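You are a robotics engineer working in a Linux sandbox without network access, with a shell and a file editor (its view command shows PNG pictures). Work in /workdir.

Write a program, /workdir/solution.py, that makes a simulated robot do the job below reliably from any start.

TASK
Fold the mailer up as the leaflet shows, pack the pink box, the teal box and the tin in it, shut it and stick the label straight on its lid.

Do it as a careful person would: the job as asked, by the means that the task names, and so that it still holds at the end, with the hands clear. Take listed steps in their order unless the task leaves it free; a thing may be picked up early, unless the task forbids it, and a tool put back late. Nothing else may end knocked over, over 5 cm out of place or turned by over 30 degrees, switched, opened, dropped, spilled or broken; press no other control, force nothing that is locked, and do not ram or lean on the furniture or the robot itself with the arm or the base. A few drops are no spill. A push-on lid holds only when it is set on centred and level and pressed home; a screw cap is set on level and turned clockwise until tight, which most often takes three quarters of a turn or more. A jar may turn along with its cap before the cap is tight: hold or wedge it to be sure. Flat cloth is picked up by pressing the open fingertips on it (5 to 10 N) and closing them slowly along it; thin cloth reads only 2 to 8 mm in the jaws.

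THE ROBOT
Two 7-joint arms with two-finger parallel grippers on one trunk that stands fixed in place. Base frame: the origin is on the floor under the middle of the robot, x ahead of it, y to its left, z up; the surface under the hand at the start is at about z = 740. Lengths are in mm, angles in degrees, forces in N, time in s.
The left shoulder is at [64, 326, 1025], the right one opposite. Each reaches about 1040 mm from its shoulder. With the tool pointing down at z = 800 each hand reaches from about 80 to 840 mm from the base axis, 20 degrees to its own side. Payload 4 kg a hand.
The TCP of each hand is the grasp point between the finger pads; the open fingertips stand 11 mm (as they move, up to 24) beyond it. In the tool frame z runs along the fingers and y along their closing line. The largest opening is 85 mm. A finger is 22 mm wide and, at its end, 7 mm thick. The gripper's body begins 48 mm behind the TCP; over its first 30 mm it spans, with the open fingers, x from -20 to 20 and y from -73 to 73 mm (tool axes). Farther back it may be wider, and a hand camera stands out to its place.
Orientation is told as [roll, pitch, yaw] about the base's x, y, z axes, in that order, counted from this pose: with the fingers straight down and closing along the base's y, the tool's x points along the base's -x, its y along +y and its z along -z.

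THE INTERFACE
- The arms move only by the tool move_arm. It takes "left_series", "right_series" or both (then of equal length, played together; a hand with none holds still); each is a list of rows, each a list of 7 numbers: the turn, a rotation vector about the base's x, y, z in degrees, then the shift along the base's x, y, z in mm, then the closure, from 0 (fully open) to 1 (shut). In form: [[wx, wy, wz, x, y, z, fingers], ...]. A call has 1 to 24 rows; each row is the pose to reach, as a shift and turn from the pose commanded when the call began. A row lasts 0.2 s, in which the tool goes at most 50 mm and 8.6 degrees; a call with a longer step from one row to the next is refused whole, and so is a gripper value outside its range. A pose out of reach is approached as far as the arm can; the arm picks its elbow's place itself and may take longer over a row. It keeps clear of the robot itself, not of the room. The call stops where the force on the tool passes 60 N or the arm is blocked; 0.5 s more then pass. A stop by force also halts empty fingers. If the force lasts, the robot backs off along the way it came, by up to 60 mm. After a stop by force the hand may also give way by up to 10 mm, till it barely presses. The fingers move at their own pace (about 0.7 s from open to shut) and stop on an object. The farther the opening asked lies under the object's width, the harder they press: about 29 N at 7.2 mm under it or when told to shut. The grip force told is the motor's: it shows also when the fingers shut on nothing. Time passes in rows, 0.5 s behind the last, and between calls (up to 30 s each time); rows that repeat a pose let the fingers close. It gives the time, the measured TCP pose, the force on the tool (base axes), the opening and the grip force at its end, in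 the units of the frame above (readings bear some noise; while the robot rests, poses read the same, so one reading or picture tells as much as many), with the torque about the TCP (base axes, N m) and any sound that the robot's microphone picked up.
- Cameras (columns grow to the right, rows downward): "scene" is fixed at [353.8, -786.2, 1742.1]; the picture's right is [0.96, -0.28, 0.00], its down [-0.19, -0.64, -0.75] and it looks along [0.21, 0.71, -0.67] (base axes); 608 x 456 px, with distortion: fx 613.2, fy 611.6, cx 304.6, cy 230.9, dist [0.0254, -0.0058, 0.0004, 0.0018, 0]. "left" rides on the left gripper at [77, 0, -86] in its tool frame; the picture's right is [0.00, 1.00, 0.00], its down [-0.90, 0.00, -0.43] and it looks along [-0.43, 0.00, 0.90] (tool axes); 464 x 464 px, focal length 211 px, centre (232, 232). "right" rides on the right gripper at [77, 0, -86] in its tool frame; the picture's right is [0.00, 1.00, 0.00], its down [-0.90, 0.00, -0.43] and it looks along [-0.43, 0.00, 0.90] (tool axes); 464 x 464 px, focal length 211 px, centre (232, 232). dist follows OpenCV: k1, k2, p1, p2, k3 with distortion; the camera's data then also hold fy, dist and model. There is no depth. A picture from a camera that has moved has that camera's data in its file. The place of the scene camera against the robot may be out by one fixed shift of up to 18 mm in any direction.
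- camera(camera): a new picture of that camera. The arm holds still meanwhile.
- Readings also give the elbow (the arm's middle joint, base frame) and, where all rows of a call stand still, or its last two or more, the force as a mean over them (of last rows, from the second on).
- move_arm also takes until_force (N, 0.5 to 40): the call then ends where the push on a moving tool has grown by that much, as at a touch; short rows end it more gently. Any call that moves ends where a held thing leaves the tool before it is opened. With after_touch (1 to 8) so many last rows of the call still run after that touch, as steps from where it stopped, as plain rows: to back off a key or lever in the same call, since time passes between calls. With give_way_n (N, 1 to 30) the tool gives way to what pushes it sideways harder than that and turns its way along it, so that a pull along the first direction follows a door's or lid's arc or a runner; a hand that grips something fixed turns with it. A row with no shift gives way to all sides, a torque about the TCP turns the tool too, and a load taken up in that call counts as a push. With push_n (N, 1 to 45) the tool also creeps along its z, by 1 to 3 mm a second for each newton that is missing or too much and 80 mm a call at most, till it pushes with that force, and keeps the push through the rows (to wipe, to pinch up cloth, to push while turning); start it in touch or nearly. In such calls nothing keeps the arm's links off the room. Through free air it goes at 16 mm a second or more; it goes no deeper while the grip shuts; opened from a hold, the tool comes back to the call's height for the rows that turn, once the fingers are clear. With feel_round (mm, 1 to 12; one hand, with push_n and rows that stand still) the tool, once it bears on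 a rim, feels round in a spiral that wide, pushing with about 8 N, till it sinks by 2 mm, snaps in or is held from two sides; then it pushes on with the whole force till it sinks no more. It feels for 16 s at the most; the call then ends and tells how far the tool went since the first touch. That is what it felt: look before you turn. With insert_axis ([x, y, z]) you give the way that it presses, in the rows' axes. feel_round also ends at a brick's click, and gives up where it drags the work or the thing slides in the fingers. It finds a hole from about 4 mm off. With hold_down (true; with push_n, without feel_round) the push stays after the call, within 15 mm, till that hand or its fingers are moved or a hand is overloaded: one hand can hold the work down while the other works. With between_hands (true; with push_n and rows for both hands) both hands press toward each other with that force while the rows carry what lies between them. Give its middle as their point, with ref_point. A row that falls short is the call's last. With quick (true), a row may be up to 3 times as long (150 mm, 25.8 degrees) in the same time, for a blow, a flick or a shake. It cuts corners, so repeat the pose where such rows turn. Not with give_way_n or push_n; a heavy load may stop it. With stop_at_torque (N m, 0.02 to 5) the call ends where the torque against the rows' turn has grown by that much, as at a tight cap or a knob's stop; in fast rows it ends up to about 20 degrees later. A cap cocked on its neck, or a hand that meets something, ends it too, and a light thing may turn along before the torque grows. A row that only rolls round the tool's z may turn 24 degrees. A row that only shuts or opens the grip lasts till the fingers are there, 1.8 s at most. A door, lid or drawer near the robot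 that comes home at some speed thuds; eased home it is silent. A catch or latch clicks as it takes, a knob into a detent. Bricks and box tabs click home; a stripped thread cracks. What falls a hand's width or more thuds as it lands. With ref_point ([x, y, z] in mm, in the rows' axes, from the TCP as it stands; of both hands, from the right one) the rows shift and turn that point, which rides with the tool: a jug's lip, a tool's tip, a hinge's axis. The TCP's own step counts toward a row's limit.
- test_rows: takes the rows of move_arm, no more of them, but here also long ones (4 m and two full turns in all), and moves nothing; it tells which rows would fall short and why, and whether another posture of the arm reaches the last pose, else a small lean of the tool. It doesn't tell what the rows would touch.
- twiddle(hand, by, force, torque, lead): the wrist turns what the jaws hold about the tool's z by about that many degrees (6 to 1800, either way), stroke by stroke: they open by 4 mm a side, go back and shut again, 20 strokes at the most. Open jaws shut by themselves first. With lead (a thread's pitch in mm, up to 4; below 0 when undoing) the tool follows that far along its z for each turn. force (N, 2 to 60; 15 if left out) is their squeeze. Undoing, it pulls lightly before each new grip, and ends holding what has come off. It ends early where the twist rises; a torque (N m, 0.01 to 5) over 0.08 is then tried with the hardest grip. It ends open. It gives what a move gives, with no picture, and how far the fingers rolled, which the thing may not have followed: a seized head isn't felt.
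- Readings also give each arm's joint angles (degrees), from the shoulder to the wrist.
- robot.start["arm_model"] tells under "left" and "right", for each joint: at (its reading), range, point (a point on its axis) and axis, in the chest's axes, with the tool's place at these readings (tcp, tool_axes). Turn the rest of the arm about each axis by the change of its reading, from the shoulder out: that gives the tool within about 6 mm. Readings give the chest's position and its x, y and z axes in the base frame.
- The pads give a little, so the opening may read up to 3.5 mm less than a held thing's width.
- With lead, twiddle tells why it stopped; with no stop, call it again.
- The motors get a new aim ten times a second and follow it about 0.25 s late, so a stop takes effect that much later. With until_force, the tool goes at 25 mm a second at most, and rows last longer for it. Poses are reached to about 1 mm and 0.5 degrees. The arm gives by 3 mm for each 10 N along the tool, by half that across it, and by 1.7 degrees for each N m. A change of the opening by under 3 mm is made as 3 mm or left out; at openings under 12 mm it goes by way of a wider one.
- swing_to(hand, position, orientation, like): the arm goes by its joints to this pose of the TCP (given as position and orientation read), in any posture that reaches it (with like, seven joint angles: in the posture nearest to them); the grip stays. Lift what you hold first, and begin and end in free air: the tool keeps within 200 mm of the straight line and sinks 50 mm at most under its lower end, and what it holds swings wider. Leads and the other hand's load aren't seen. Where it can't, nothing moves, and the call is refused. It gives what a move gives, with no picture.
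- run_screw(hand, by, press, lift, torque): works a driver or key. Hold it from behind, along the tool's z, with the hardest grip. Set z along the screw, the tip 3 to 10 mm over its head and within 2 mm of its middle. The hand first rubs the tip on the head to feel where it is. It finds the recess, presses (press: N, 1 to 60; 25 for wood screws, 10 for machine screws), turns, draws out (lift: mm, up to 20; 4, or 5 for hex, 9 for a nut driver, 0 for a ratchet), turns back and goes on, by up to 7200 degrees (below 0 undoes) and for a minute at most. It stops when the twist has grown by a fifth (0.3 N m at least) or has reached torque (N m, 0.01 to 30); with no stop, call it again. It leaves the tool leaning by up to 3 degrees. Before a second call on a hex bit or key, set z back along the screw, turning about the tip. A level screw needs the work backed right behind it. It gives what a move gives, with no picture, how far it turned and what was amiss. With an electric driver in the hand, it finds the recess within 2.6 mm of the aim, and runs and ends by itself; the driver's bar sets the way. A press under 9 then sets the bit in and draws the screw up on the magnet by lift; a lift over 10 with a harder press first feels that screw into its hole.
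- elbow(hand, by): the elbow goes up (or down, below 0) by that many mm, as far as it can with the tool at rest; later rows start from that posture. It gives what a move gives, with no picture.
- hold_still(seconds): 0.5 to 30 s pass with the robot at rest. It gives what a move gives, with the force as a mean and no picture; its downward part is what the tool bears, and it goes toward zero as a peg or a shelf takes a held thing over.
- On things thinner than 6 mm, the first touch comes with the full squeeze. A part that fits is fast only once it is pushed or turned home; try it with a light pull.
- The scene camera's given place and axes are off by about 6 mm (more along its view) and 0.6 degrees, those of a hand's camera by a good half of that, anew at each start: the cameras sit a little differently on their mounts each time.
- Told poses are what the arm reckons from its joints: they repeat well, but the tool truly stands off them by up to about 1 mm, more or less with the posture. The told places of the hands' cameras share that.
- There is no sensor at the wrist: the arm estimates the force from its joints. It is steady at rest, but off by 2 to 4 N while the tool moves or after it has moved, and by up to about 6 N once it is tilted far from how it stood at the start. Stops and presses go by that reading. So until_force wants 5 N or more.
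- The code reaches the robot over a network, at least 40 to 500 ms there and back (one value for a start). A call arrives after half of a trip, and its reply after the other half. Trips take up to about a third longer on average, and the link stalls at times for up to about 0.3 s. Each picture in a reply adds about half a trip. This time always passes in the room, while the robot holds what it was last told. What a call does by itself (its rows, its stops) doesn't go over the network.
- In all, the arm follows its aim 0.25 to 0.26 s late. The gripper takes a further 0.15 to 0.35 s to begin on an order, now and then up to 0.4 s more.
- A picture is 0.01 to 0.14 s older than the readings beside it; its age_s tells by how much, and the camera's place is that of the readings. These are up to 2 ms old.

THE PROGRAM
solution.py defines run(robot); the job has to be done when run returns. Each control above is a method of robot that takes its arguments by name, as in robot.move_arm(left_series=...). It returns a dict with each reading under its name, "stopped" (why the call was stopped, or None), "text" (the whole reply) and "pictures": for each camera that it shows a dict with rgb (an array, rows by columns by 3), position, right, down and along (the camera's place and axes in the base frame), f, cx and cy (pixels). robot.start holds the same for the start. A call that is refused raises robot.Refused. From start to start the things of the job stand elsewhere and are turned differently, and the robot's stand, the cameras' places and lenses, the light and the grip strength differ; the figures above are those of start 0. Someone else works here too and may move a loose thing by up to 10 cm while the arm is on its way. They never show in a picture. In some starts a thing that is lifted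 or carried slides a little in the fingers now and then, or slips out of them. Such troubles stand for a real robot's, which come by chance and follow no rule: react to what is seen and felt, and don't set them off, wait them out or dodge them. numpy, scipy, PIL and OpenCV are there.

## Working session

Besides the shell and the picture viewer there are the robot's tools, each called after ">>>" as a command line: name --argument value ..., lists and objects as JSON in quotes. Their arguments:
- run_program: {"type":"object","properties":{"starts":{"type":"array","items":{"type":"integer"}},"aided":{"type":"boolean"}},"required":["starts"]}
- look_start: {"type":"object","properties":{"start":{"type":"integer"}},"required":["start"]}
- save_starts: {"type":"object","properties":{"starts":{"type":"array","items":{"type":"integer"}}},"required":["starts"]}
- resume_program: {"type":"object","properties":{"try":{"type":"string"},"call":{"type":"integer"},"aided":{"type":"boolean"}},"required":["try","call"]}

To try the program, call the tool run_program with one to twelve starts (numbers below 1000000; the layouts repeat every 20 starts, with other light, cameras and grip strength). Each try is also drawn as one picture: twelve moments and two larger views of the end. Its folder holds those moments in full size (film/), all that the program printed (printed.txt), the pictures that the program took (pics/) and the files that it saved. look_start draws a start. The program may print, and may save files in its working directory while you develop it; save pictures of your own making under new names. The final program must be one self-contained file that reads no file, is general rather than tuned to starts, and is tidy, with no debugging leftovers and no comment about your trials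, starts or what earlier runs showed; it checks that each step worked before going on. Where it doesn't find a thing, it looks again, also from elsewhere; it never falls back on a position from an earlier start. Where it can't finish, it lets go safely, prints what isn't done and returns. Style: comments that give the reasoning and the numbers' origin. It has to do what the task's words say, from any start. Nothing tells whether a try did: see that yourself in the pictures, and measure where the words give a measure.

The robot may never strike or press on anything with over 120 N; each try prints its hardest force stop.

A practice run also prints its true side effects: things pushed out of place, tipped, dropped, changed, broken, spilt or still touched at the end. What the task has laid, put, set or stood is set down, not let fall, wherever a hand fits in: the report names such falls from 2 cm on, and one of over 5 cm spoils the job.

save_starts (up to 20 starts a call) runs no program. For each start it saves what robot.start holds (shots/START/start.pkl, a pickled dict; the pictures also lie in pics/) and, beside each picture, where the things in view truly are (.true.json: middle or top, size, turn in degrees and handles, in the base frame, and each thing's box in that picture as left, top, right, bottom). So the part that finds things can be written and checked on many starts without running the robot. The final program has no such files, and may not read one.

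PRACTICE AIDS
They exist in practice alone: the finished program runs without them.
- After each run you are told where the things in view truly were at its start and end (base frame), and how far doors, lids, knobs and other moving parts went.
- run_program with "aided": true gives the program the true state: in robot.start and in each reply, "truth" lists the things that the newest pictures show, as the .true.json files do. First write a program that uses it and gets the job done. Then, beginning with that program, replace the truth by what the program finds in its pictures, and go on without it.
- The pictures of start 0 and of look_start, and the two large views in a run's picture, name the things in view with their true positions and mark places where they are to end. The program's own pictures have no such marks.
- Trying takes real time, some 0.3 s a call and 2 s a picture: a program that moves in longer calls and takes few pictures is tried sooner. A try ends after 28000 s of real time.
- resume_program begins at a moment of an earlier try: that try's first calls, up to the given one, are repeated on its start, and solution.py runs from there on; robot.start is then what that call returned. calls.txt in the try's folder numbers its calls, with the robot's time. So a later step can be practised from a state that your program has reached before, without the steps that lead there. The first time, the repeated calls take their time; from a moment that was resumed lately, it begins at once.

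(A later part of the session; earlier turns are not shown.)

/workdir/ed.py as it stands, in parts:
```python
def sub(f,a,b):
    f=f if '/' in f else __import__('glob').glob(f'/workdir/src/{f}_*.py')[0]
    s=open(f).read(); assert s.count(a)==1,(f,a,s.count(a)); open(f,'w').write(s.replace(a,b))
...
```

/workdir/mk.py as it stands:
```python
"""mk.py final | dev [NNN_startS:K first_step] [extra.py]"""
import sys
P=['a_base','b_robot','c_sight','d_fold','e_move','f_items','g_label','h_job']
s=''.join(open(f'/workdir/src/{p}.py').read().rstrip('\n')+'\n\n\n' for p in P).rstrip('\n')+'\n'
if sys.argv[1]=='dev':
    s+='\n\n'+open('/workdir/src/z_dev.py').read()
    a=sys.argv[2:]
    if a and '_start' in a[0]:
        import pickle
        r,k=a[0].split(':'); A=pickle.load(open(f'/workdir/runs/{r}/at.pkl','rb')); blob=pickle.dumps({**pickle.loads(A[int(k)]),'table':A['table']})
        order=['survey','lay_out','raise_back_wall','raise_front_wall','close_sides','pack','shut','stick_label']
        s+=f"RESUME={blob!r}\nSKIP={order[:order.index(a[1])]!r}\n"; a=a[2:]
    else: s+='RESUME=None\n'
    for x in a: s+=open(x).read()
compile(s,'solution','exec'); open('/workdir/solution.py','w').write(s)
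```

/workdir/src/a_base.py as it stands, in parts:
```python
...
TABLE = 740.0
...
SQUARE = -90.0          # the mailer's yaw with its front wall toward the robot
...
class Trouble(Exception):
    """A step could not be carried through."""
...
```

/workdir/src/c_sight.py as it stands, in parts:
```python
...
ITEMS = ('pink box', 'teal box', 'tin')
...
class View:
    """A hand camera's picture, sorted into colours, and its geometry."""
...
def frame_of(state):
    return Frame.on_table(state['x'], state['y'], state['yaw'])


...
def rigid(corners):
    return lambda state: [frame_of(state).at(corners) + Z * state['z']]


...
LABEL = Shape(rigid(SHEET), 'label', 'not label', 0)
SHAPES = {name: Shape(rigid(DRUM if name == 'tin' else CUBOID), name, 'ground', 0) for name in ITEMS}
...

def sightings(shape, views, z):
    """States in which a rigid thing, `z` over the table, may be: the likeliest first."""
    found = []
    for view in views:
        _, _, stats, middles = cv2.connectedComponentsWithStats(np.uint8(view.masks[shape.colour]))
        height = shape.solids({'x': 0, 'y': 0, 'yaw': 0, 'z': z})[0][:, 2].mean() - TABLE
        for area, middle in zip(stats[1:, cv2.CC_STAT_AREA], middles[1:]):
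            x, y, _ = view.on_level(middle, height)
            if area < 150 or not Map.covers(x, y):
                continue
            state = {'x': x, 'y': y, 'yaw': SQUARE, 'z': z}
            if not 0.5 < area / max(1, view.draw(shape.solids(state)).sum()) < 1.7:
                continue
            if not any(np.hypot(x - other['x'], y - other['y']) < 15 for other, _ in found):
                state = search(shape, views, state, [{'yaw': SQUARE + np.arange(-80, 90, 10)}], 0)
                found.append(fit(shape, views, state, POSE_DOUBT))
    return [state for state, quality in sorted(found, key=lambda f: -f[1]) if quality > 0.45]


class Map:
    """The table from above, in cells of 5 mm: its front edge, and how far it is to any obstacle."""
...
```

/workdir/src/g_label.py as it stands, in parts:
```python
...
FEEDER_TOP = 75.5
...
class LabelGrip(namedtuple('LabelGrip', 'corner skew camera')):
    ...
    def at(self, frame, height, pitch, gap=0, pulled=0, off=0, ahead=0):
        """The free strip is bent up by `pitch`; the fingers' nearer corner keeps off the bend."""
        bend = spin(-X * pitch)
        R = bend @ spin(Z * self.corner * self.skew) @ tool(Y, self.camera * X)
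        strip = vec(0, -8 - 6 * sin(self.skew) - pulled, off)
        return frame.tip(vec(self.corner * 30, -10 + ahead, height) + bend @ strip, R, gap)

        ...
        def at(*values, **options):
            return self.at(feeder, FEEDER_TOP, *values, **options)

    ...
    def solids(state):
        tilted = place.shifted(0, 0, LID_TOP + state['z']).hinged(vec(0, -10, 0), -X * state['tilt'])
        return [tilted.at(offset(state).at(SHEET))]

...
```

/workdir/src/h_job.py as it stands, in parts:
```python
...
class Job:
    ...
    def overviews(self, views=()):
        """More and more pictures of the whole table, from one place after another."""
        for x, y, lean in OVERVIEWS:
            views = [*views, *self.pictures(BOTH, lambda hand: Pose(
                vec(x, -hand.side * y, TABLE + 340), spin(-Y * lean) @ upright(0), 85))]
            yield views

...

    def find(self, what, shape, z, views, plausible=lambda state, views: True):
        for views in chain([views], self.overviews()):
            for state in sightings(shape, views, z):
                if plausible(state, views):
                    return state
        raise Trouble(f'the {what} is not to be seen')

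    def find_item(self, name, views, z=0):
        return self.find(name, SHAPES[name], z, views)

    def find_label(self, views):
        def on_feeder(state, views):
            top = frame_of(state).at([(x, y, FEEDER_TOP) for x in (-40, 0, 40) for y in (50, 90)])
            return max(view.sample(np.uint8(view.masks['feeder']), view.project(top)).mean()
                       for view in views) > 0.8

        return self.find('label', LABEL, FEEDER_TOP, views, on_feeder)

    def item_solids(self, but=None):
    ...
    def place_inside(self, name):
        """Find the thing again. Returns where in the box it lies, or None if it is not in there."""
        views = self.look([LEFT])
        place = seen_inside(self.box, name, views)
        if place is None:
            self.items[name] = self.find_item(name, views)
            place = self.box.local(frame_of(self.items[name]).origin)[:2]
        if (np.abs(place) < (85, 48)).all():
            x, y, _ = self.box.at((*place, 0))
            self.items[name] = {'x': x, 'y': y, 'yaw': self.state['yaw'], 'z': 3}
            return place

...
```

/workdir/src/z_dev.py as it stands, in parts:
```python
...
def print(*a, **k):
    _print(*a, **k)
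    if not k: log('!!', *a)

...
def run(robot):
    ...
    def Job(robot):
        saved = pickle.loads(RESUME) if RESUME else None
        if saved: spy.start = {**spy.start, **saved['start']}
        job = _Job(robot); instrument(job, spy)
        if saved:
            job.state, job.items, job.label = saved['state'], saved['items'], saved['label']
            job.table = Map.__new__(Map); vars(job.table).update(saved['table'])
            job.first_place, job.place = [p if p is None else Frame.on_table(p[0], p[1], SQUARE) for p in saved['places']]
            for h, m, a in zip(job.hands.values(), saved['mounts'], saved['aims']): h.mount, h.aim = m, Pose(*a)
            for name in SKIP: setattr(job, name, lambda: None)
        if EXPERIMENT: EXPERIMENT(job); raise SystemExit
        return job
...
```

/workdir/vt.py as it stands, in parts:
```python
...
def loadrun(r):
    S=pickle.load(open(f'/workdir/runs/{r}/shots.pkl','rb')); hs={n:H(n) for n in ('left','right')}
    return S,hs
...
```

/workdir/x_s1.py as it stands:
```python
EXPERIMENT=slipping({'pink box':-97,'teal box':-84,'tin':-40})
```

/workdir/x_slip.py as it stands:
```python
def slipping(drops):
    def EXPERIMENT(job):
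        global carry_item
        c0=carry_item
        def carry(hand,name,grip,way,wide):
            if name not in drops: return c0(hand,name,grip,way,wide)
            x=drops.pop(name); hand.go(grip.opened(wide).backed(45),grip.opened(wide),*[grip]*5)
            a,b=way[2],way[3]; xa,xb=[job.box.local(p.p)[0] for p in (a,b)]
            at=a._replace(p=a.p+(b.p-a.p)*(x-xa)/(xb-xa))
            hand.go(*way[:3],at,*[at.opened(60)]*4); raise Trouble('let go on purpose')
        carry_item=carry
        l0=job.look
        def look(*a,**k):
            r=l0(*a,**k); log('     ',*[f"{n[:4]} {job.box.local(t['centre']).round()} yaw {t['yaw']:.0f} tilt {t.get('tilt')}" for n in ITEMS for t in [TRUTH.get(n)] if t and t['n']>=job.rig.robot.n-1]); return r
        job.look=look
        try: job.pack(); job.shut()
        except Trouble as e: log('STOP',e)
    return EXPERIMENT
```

View /workdir/v/m1.png

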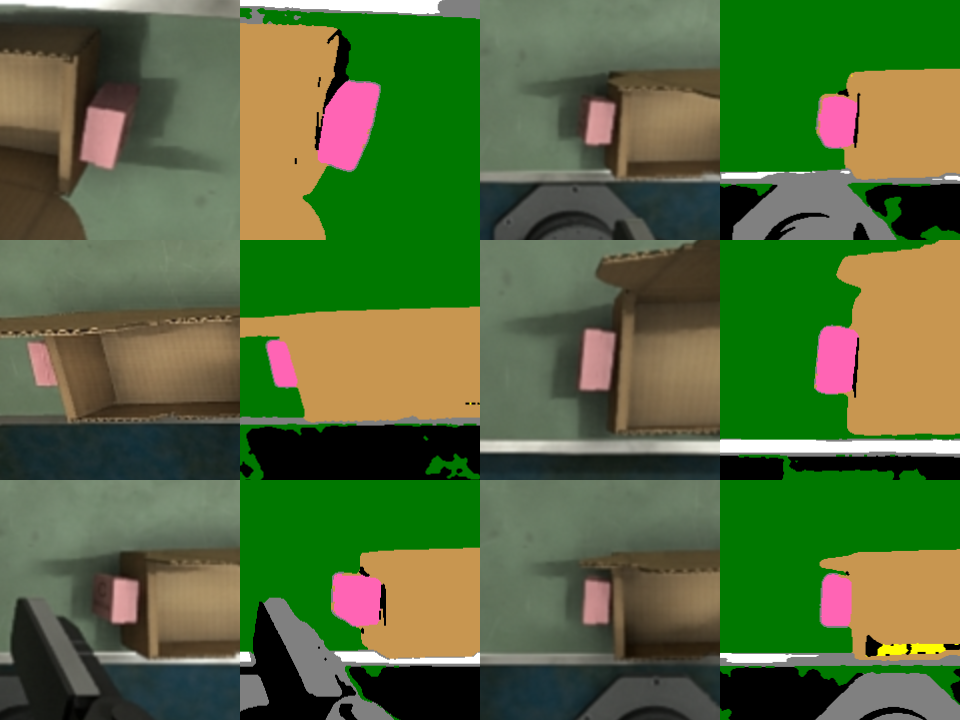

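```bash
cd /workdir && cat ed.py && cat > e1.py <<'E'
from ed import *
sub('c','''    return lambda state: [frame_of(state).at(corners) + Z * state['z']]
''','''    """A thing that lies `z` over the table or, if it has `tipped` over, stands there on its edge."""
    on_edge = corners[:, (0, 2, 1)] - (0, corners[:, 2].mean(), corners[:, 1].min())
    return lambda state: [frame_of(state).at(on_edge if state['tipped'] else corners) + Z * state['z']]
''')
sub('c','def sightings(shape, views, z):','def sightings(shape, views, z, tipped=False):')
sub('c','''    found = []
    for view in views:
        _, _, stats, middles''','''    found, blank = [], {'x': 0, 'y': 0, 'yaw': SQUARE, 'z': z, 'tipped': tipped}
    height = shape.solids(blank)[0][:, 2].mean() - TABLE
    for view in views:
        _, _, stats, middles''')
sub('c','''        height = shape.solids({'x': 0, 'y': 0, 'yaw': 0, 'z': z})[0][:, 2].mean() - TABLE
''','')
sub('c','''            state = {'x': x, 'y': y, 'yaw': SQUARE, 'z': z}
''','''            state = {**blank, 'x': x, 'y': y}
''')
sub('h','''    def find(self, what, shape, z, views, plausible=lambda state, views: True):
        for views in chain([views], self.overviews()):
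            for state in sightings(shape, views, z):
                if plausible(state, views):
                    return state
        raise Trouble(f'the {what} is not to be seen')

    def find_item(self, name, views, z=0):
        return self.find(name, SHAPES[name], z, views)
''','''    def find(self, what, views, candidates):
        """The first of the `candidates` that these views give, or else further ones."""
        for views in chain([views], self.overviews()):
            for state in candidates(views):
                return state
        raise Trouble(f'the {what} is not to be seen')

    def find_item(self, name, views, z=0):
        return self.find(name, views, lambda views: (sightings(SHAPES[name], views, z)
                                                     or sightings(SHAPES[name], views, z, tipped=True)))
''')
sub('h','''        return self.find('label', LABEL, FEEDER_TOP, views, on_feeder)
''','''        return self.find('label', views, lambda views: [
            state for state in sightings(LABEL, views, FEEDER_TOP) if on_feeder(state, views)])
''')
sub('h','''{'x': x, 'y': y, 'yaw': self.state['yaw'], 'z': 3}''','''{'x': x, 'y': y, 'yaw': self.state['yaw'], 'z': 3, 'tipped': False}''')
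E
python3 e1.py && cat > t19.py <<'E'
from vt import *
S,hs=loadrun('072_start19'); ims=[]
for s in S:
    if s['n'] in (5,12,18,21,24,27,19):
        v=View(s['pic'],hs[s['cam']])
        for n in ITEMS:
            print(s['n'],n,[[ (round(q['x']),round(q['y']),round(q['yaw'])) for q in sightings(SHAPES[n],[v],0,t)] for t in (False,True)])
E
python3 t19.py
```

```text
def sub(f,a,b):
    f=f if '/' in f else __import__('glob').glob(f'/workdir/src/{f}_*.py')[0]
    s=open(f).read(); assert s.count(a)==1,(f,a,s.count(a)); open(f,'w').write(s.replace(a,b))
def between(f,a,b,new):
    f=__import__('glob').glob(f'/workdir/src/{f}_*.py')[0]
    s=open(f).read(); assert s.count(a)==1,(f,a,s.count(a)); i=s.index(a); j=s.index(b,i+1) if b else len(s); open(f,'w').write(s[:i]+new+s[j:])
5 pink box [[(764, 296, -85)], [(757, 296, -83)]]
5 teal box [[(692, 355, -119)], [(691, 353, -31)]]
5 tin [[(783, 386, -159)], [(771, 378, -107)]]
12 pink box [[], [(579, 135, -1)]]
12 teal box [[(691, 354, -119)], [(684, 346, -38)]]
12 tin [[(782, 383, -91)], [(765, 376, -123)]]
18 pink box [[(570, 141, -158)], [(573, 145, -178)]]
18 teal box [[(686, 364, -122)], [(688, 365, -23)]]
18 tin [[(776, 394, -91)], [(773, 390, -69)]]
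19 pink box [[], []]
19 teal box [[], []]
19 tin [[], []]
21 pink box [[], [(572, 146, -4)]]
21 teal box [[(684, 364, -118)], [(682, 362, -29)]]
21 tin [[], []]
24 pink box [[], [(576, 147, -5)]]
24 teal box [[(688, 365, -121)], [(694, 361, -120)]]
24 tin [[(777, 395, -91)], [(775, 394, -72)]]
27 pink box [[], [(574, 146, -173)]]
27 teal box [[(686, 362, -118)], [(687, 359, -29)]]
27 tin [[(776, 392, -161)], [(774, 384, -152)]]
```

```bash
cd /workdir && python3 - <<'E'
from ed import *
sub('/workdir/src/z_dev.py',"            job.table = Map.__new__(Map)","            for s in [*job.items.values(), job.label]: s.setdefault('tipped', False)\n            job.table = Map.__new__(Map)")
E
python3 mk.py dev 065_start19:194 pack x_slip.py x_s1.py && grep -n "tipped\|'z':" src/*.py dry.py | cut -c1-170
```

```text
src/c_sight.py:163:    """A thing that lies `z` over the table or, if it has `tipped` over, stands there on its edge."""
src/c_sight.py:165:    return lambda state: [frame_of(state).at(on_edge if state['tipped'] else corners) + Z * state['z']]
src/c_sight.py:255:def sightings(shape, views, z, tipped=False):
src/c_sight.py:257:    found, blank = [], {'x': 0, 'y': 0, 'yaw': SQUARE, 'z': z, 'tipped': tipped}
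src/d_fold.py:183:    def tipped(angle):
src/d_fold.py:192:    holder.go(*sweep(tipped, 0, 12, step=3))
src/d_fold.py:195:    holder.go(*sweep(tipped, 12, 0, step=3), wall_grip(held, -side, 12))
src/f_items.py:52:    check_grip(hand, 18, 47, f'the {name}')     # 42 or 44 mm across, or half that if it has tipped over
src/g_label.py:92:        state = search(shape, views, {'x': 0, 'y': 0, 'yaw': 0, 'z': 28, 'tilt': 19},   # it droops by 7
src/g_label.py:94:        state, quality = fit(shape, views, state, {**POSE_DOUBT, 'z': 4, 'tilt': 4})
src/h_job.py:66:                                                     or sightings(SHAPES[name], views, z, tipped=True)))
src/h_job.py:260:            self.items[name] = {'x': x, 'y': y, 'yaw': self.state['yaw'], 'z': 3, 'tipped': False}
src/z_dev.py:109:            for s in [*job.items.values(), job.label]: s.setdefault('tipped', False)
```

>>> resume_program --try "065_start19" --call 194 --aided true

```text
start 19: the program ran to its end; ended at 930 s after 176 calls; force stops 0; side effects: none; picture: runs/073_start19/film.png
truly, at the start (base frame, mm): mailer middle [622.0, -50.0, 741.0], turned -116.0 degrees; pink box middle [642.0, 189.0, 752.0], turned -85.0 degrees; mailer inside top [625.0, -52.0, 743.0], turned -116.0 degrees; teal box middle [687.0, 360.0, 752.0], turned -120.0 degrees; tin middle [738.0, 207.0, 750.0], turned 164.0 degrees; label middle [664.0, -349.0, 816.0], turned -69.0 degrees; mailer right inner wall middle [545.0, -205.0, 741.0], turned to 0.0 degrees (shut 90.0, open 0.0); mailer right wall top middle [557.0, -181.0, 741.0], turned to 0.0 degrees (shut 90.0, open 0.0); mailer right outer wall middle [569.0, -156.0, 741.0], turned to -0.0 degrees (shut 90.0, open 0.0); mailer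 right front ear middle [507.0, -118.0, 741.0], turned to -0.0 degrees (shut 90.0, open 0.0); mailer right back ear middle [637.0, -182.0, 741.0], turned to 0.0 degrees (shut 90.0, open 0.0); mailer front wall middle [556.0, -18.0, 741.0], turned to 0.0 degrees (shut 90.0, open 0.0); mailer right lid wing middle [709.0, -205.0, 741.0], turned to 0.0 degrees (shut 90.0, open 0.0); label feeder middle [713.0, -329.0, 777.0], turned -69.0 degrees; mailer back wall middle [688.0, -83.0, 741.0], turned to -0.0 degrees (shut 90.0, open 0.0); mailer lid middle [753.0, -116.0, 741.0], turned to -0.0 degrees (shut 90.0, open 0.0)
truly, at the end (base frame, mm): mailer middle [610.0, -20.0, 741.0], turned -115.0 degrees; pink box middle [571.0, -45.0, 755.0], turned 70.0 degrees; mailer inside top [614.0, -21.0, 743.0], turned -115.0 degrees; teal box middle [613.0, 50.0, 764.0], turned -38.0 degrees; tin middle [600.0, 18.0, 753.0], turned 132.0 degrees; label middle [664.0, -349.0, 816.0], turned -69.0 degrees; mailer tuck flap middle [590.0, -10.0, 871.0], turned to 59.2 degrees (shut 90.0, open 0.0); mailer right lid wing middle [584.0, -95.0, 823.0], turned to 97.4 degrees (shut 90.0, open 0.0); mailer left lid wing middle [652.0, 49.0, 823.0], turned to 97.1 degrees (shut 90.0, open 0.0); mailer lid middle [632.0, -29.0, 831.0], turned to 30.8 degrees (shut 90.0, open 0.0); mailer right wall top middle [572.0, -101.0, 790.0], turned to 93.0 degrees (shut 90.0, open 0.0); mailer left wall top middle [649.0, 62.0, 790.0], turned to 92.3 degrees (shut 90.0, open 0.0); mailer right outer wall middle [571.0, -104.0, 766.0], turned to 89.4 degrees (shut 90.0, open 0.0); mailer right inner wall middle [574.0, -98.0, 766.0], turned to 86.1 degrees (shut 90.0, open 0.0); mailer left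 outer wall middle [650.0, 65.0, 766.0], turned to 89.4 degrees (shut 90.0, open 0.0); mailer front wall middle [565.0, 1.0, 766.0], turned to 89.5 degrees (shut 90.0, open 0.0)
truly, parts that move: mailer right inner wall turns from 90 (shut) to 0 (open) degrees: 0 at the start, 0 to 86.1 on the way, 86.1 at the end; mailer right wall top turns from 90 (shut) to 0 (open) degrees: 0 at the start, 0 to 93.9 on the way, 93 at the end; mailer right outer wall turns from 90 (shut) to 0 (open) degrees: -0 at the start, -0 to 89.4 on the way, 89.4 at the end; mailer right front ear turns from 90 (shut) to 0 (open) degrees: -0 at the start, -0 to -0 on the way, -0 at the end; mailer right back ear turns from 90 (shut) to 0 (open) degrees: 0 at the start, 0 to 89.4 on the way, 89.4 at the end; mailer front wall turns from 90 (shut) to 0 (open) degrees: 0 at the start, 0 to 90 on the way, 89.5 at the end; mailer right lid wing turns from 90 (shut) to 0 (open) degrees: 0 at the start, -0.3 to 172 on the way, 97.4 at the end; mailer back wall turns from 90 (shut) to 0 (open) degrees: -0 at the start, -0 to 91.6 on the way, 91.1 at the end
While trying to pack the pink box: let go on purpose
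While trying to pack the teal box: let go on purpose
While trying to pack the tin: let go on purpose
While trying to pack the tin: a finger met something beside the tin
While trying to pack the tin: a finger met something beside the tin
While trying to pack the tin: a finger met something beside the tin
```

```bash
cd /workdir && cat runs/073_start19/log.txt | cut -c1-200
```

```text
== pack () #0 t=532
pack the pink box #1
   swing left #3
  pink box #5 760,301,-85 err 1.4,-1.2,-0.3
!! While trying to pack the pink box: let go on purpose
  look #12 t=559 q=0.89 572,32,-89 err 3.1,-2.1,1.1 
      pink [-144.   -6.   12.] yaw 92 tilt 180 teal [-326.  124.   12.] yaw -120 tilt 0 tin [-352.  216.   10.] yaw 164 tilt 0
  pink box #12 564,174,92 err 1.9,-1.8,0.6 tilt 180
pack the pink box #13
  pink box #15 564,174,92 err 0.5,-1.9,-0.1 tilt 180
   grip the pink box 41.5
   grip the pink box 41.5
  look #23 t=580 q=0.91 573,26,-88 err 2.6,-1.4,0.4 
      pink [42. 19. 15.] yaw 92 tilt 180 teal [-331.  125.   12.] yaw -120 tilt 0 tin [-357.  217.   10.] yaw 164 tilt 0
pack the teal box #24
  teal box #26 687,360,-120 err 1.9,-1.0,-1.3
!! While trying to pack the teal box: let go on purpose
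   swing left #33
  look #35 t=601 q=0.89 573,26,-88 err 2.6,-1.8,0.4 
      pink [42. 19. 15.] yaw 92 tilt 180 teal [-75.   7.  24.] yaw 81 tilt 90 tin [-357.  217.   10.] yaw 164 tilt 0
pack the tin #36
  tin #38 778,390,164 err 2.6,-0.5,36.1
!! While trying to pack the tin: let go on purpose
  look #45 t=620 q=0.89 573,26,-88 err 2.5,-1.6,0.4 
      pink [42. 19. 15.] yaw 92 tilt 180 teal [-74.   8.  24.] yaw 75 tilt 90 tin [-39. -27.  13.] yaw 158 tilt 0
   swing left #47
   swing right #49
  tin #52 547,62,158 err -1.5,2.5,22.0
pack the tin #53
   swing left #55
  tin #57 547,62,158 err 0.1,0.4,20.5
   stop #59 stopped in row 1 (left hand): the force on the tool changed by as much as was asked; the commanded pose now lies on the row's line, as far along as the tool got []
!! While trying to pack the tin: a finger met something beside the tin
  look #64 t=667 q=0.82 573,27,-88 err 2.5,-2.4,0.5 
      pink [43. 19. 15.] yaw 92 tilt 180 teal [-74.   8.  24.] yaw -113 tilt 90 tin [-39. -27.  13.] yaw 158 tilt 0
  tin #67 547,62,158 err -1.5,2.6,21.8
pack the tin #68
   swing left #70
  tin #72 547,62,158 err 1.0,0.4,43.4
   stop #74 stopped in row 1 (left hand): the force on the tool changed by as much as was asked; the commanded pose now lies on the row's line, as far along as the tool got []
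!! While trying to pack the tin: a finger met something beside the tin
  look #79 t=698 q=0.81 573,27,-88 err 2.4,-2.0,0.4 
      pink [43. 19. 15.] yaw 92 tilt 180 teal [-74.   8.  24.] yaw -113 tilt 90 tin [-38. -27.  13.] yaw 158 tilt 0
  tin #82 547,62,158 err -1.6,2.0,23.9
pack the tin #83
   swing left #85
  tin #87 547,62,158 err -0.3,0.5,21.7
   stop #89 stopped in row 1 (left hand): the force on the tool changed by as much as was asked; the commanded pose now lies on the row's line, as far along as the tool got []
!! While trying to pack the tin: a finger met something beside the tin
  look #94 t=730 q=0.81 573,27,-88 err 2.1,-2.6,0.5 
      pink [42. 19. 15.] yaw 92 tilt 180 teal [-74.   8.  24.] yaw -114 tilt 90 tin [-39. -26.  13.] yaw 158 tilt 0
  tin #97 547,62,158 err -1.9,3.0,23.3
== shut () #97 t=736
  look #100 t=739 q=0.80 573,27,-88 err 1.3,0.3,-0.4 
      pink [45. 20. 15.] yaw 92 tilt 180 teal [-72.   8.  24.] yaw -114 tilt 90 tin [-35. -26.  13.] yaw 158 tilt 0
bend the wings in #100
   grip a wing 2.9
   grip a wing 2.9
  look #111 t=775 q=0.94 576,29,-90 err -2.3,0.1,0.3  llw=71(69) rlw=64(67)
      pink [45. 24. 15.] yaw 91 tilt 180 teal [-72.  12.  24.] yaw -109 tilt 90 tin [-37. -23.  13.] yaw 156 tilt 0
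crease the wings #111
  look #120 t=797 q=0.86 577,29,-90 err 1.3,0.5,0.3  llw=106(97) rlw=106(98)
      pink [45. 20. 15.] yaw 91 tilt 180 teal [-71.   9.  24.] yaw -110 tilt 90 tin [-37. -26.  13.] yaw 156 tilt 0
bend the tuck flap #120
   swing right #124
   grip the tuck flap 3.1
   stop #129 stopped in row 3 (left hand): the held thing left the tool; the commanded pose is now the measured one []
  look #133 t=828 q=0.74 579,29,-90 err 0.5,-0.2,0.4  tf=46(48) llw=106(97) rlw=106(98)
      pink [44. 20. 15.] yaw 91 tilt 180 teal [-72.   9.  24.] yaw -108 tilt 90 tin [-37. -26.  13.] yaw 156 tilt 0
shut the lid #133
   stop #140 stopped in row 15 (left hand): the held thing left the tool; the commanded pose is now the measured one []
   stop #142 stopped in row 2 (right hand): the held thing left the tool; the commanded pose is now the measured one []
  look #147 t=862 q=0.82 610,2,-100 err 1.6,0.2,0.7  l=19(23) tf=75(73) llw=106(97) rlw=107(97)
      pink [ 40. -19.  15.] yaw 86 tilt 180 teal [-70. -20.  24.] yaw -30 tilt 90 tin [-36. -27.  13.] yaw 147 tilt 0
shut the lid #147
   stop #154 stopped in row 13 (left hand): the held thing left the tool; the commanded pose is now the measured one []
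   stop #156 stopped in row 2 (right hand): the held thing left the tool; the commanded pose is now the measured one []
  look #161 t=893 q=0.84 626,-16,-106 err 2.4,0.6,0.3  l=28(31) tf=75(73) llw=106(97) rlw=107(97)
      pink [ 40. -28.  15.] yaw 79 tilt 180 teal [-64. -28.  24.] yaw -29 tilt 90 tin [-29. -28.  13.] yaw 141 tilt 0
shut the lid #161
   stop #165 stopped in row 24 (right hand): the held thing left the tool; the commanded pose is now the measured one []
   stop #171 stopped in row 2 (left hand): the held thing left the tool; the commanded pose is now the measured one []
  look #176 t=930 q=0.88 610,-20,-115 err 2.6,0.1,-0.0  l=28(31) tf=58(59) llw=106(97) rlw=107(97)
      pink [ 40. -27.  15.] yaw 70 tilt 180 teal [-64. -29.  24.] yaw -38 tilt 90 tin [-29. -27.  13.] yaw 132 tilt 0
STOP could not shut the lid
end 176 929.6
```

View /workdir/runs/073_start19/film.png

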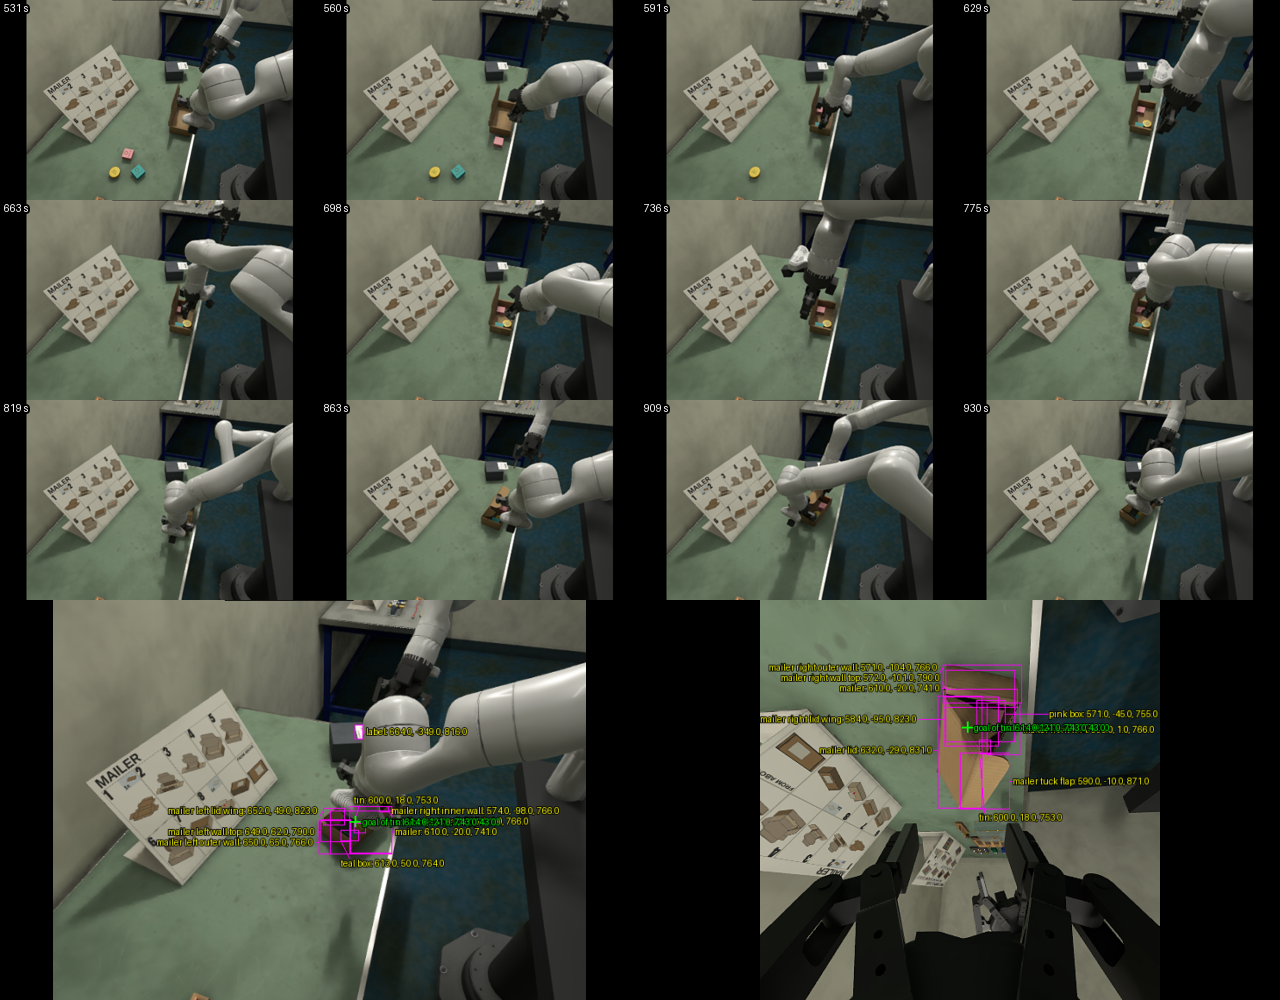

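```bash
cd /workdir && python3 mk.py dev && cp -r src src_074
```

```text
(no output)
```

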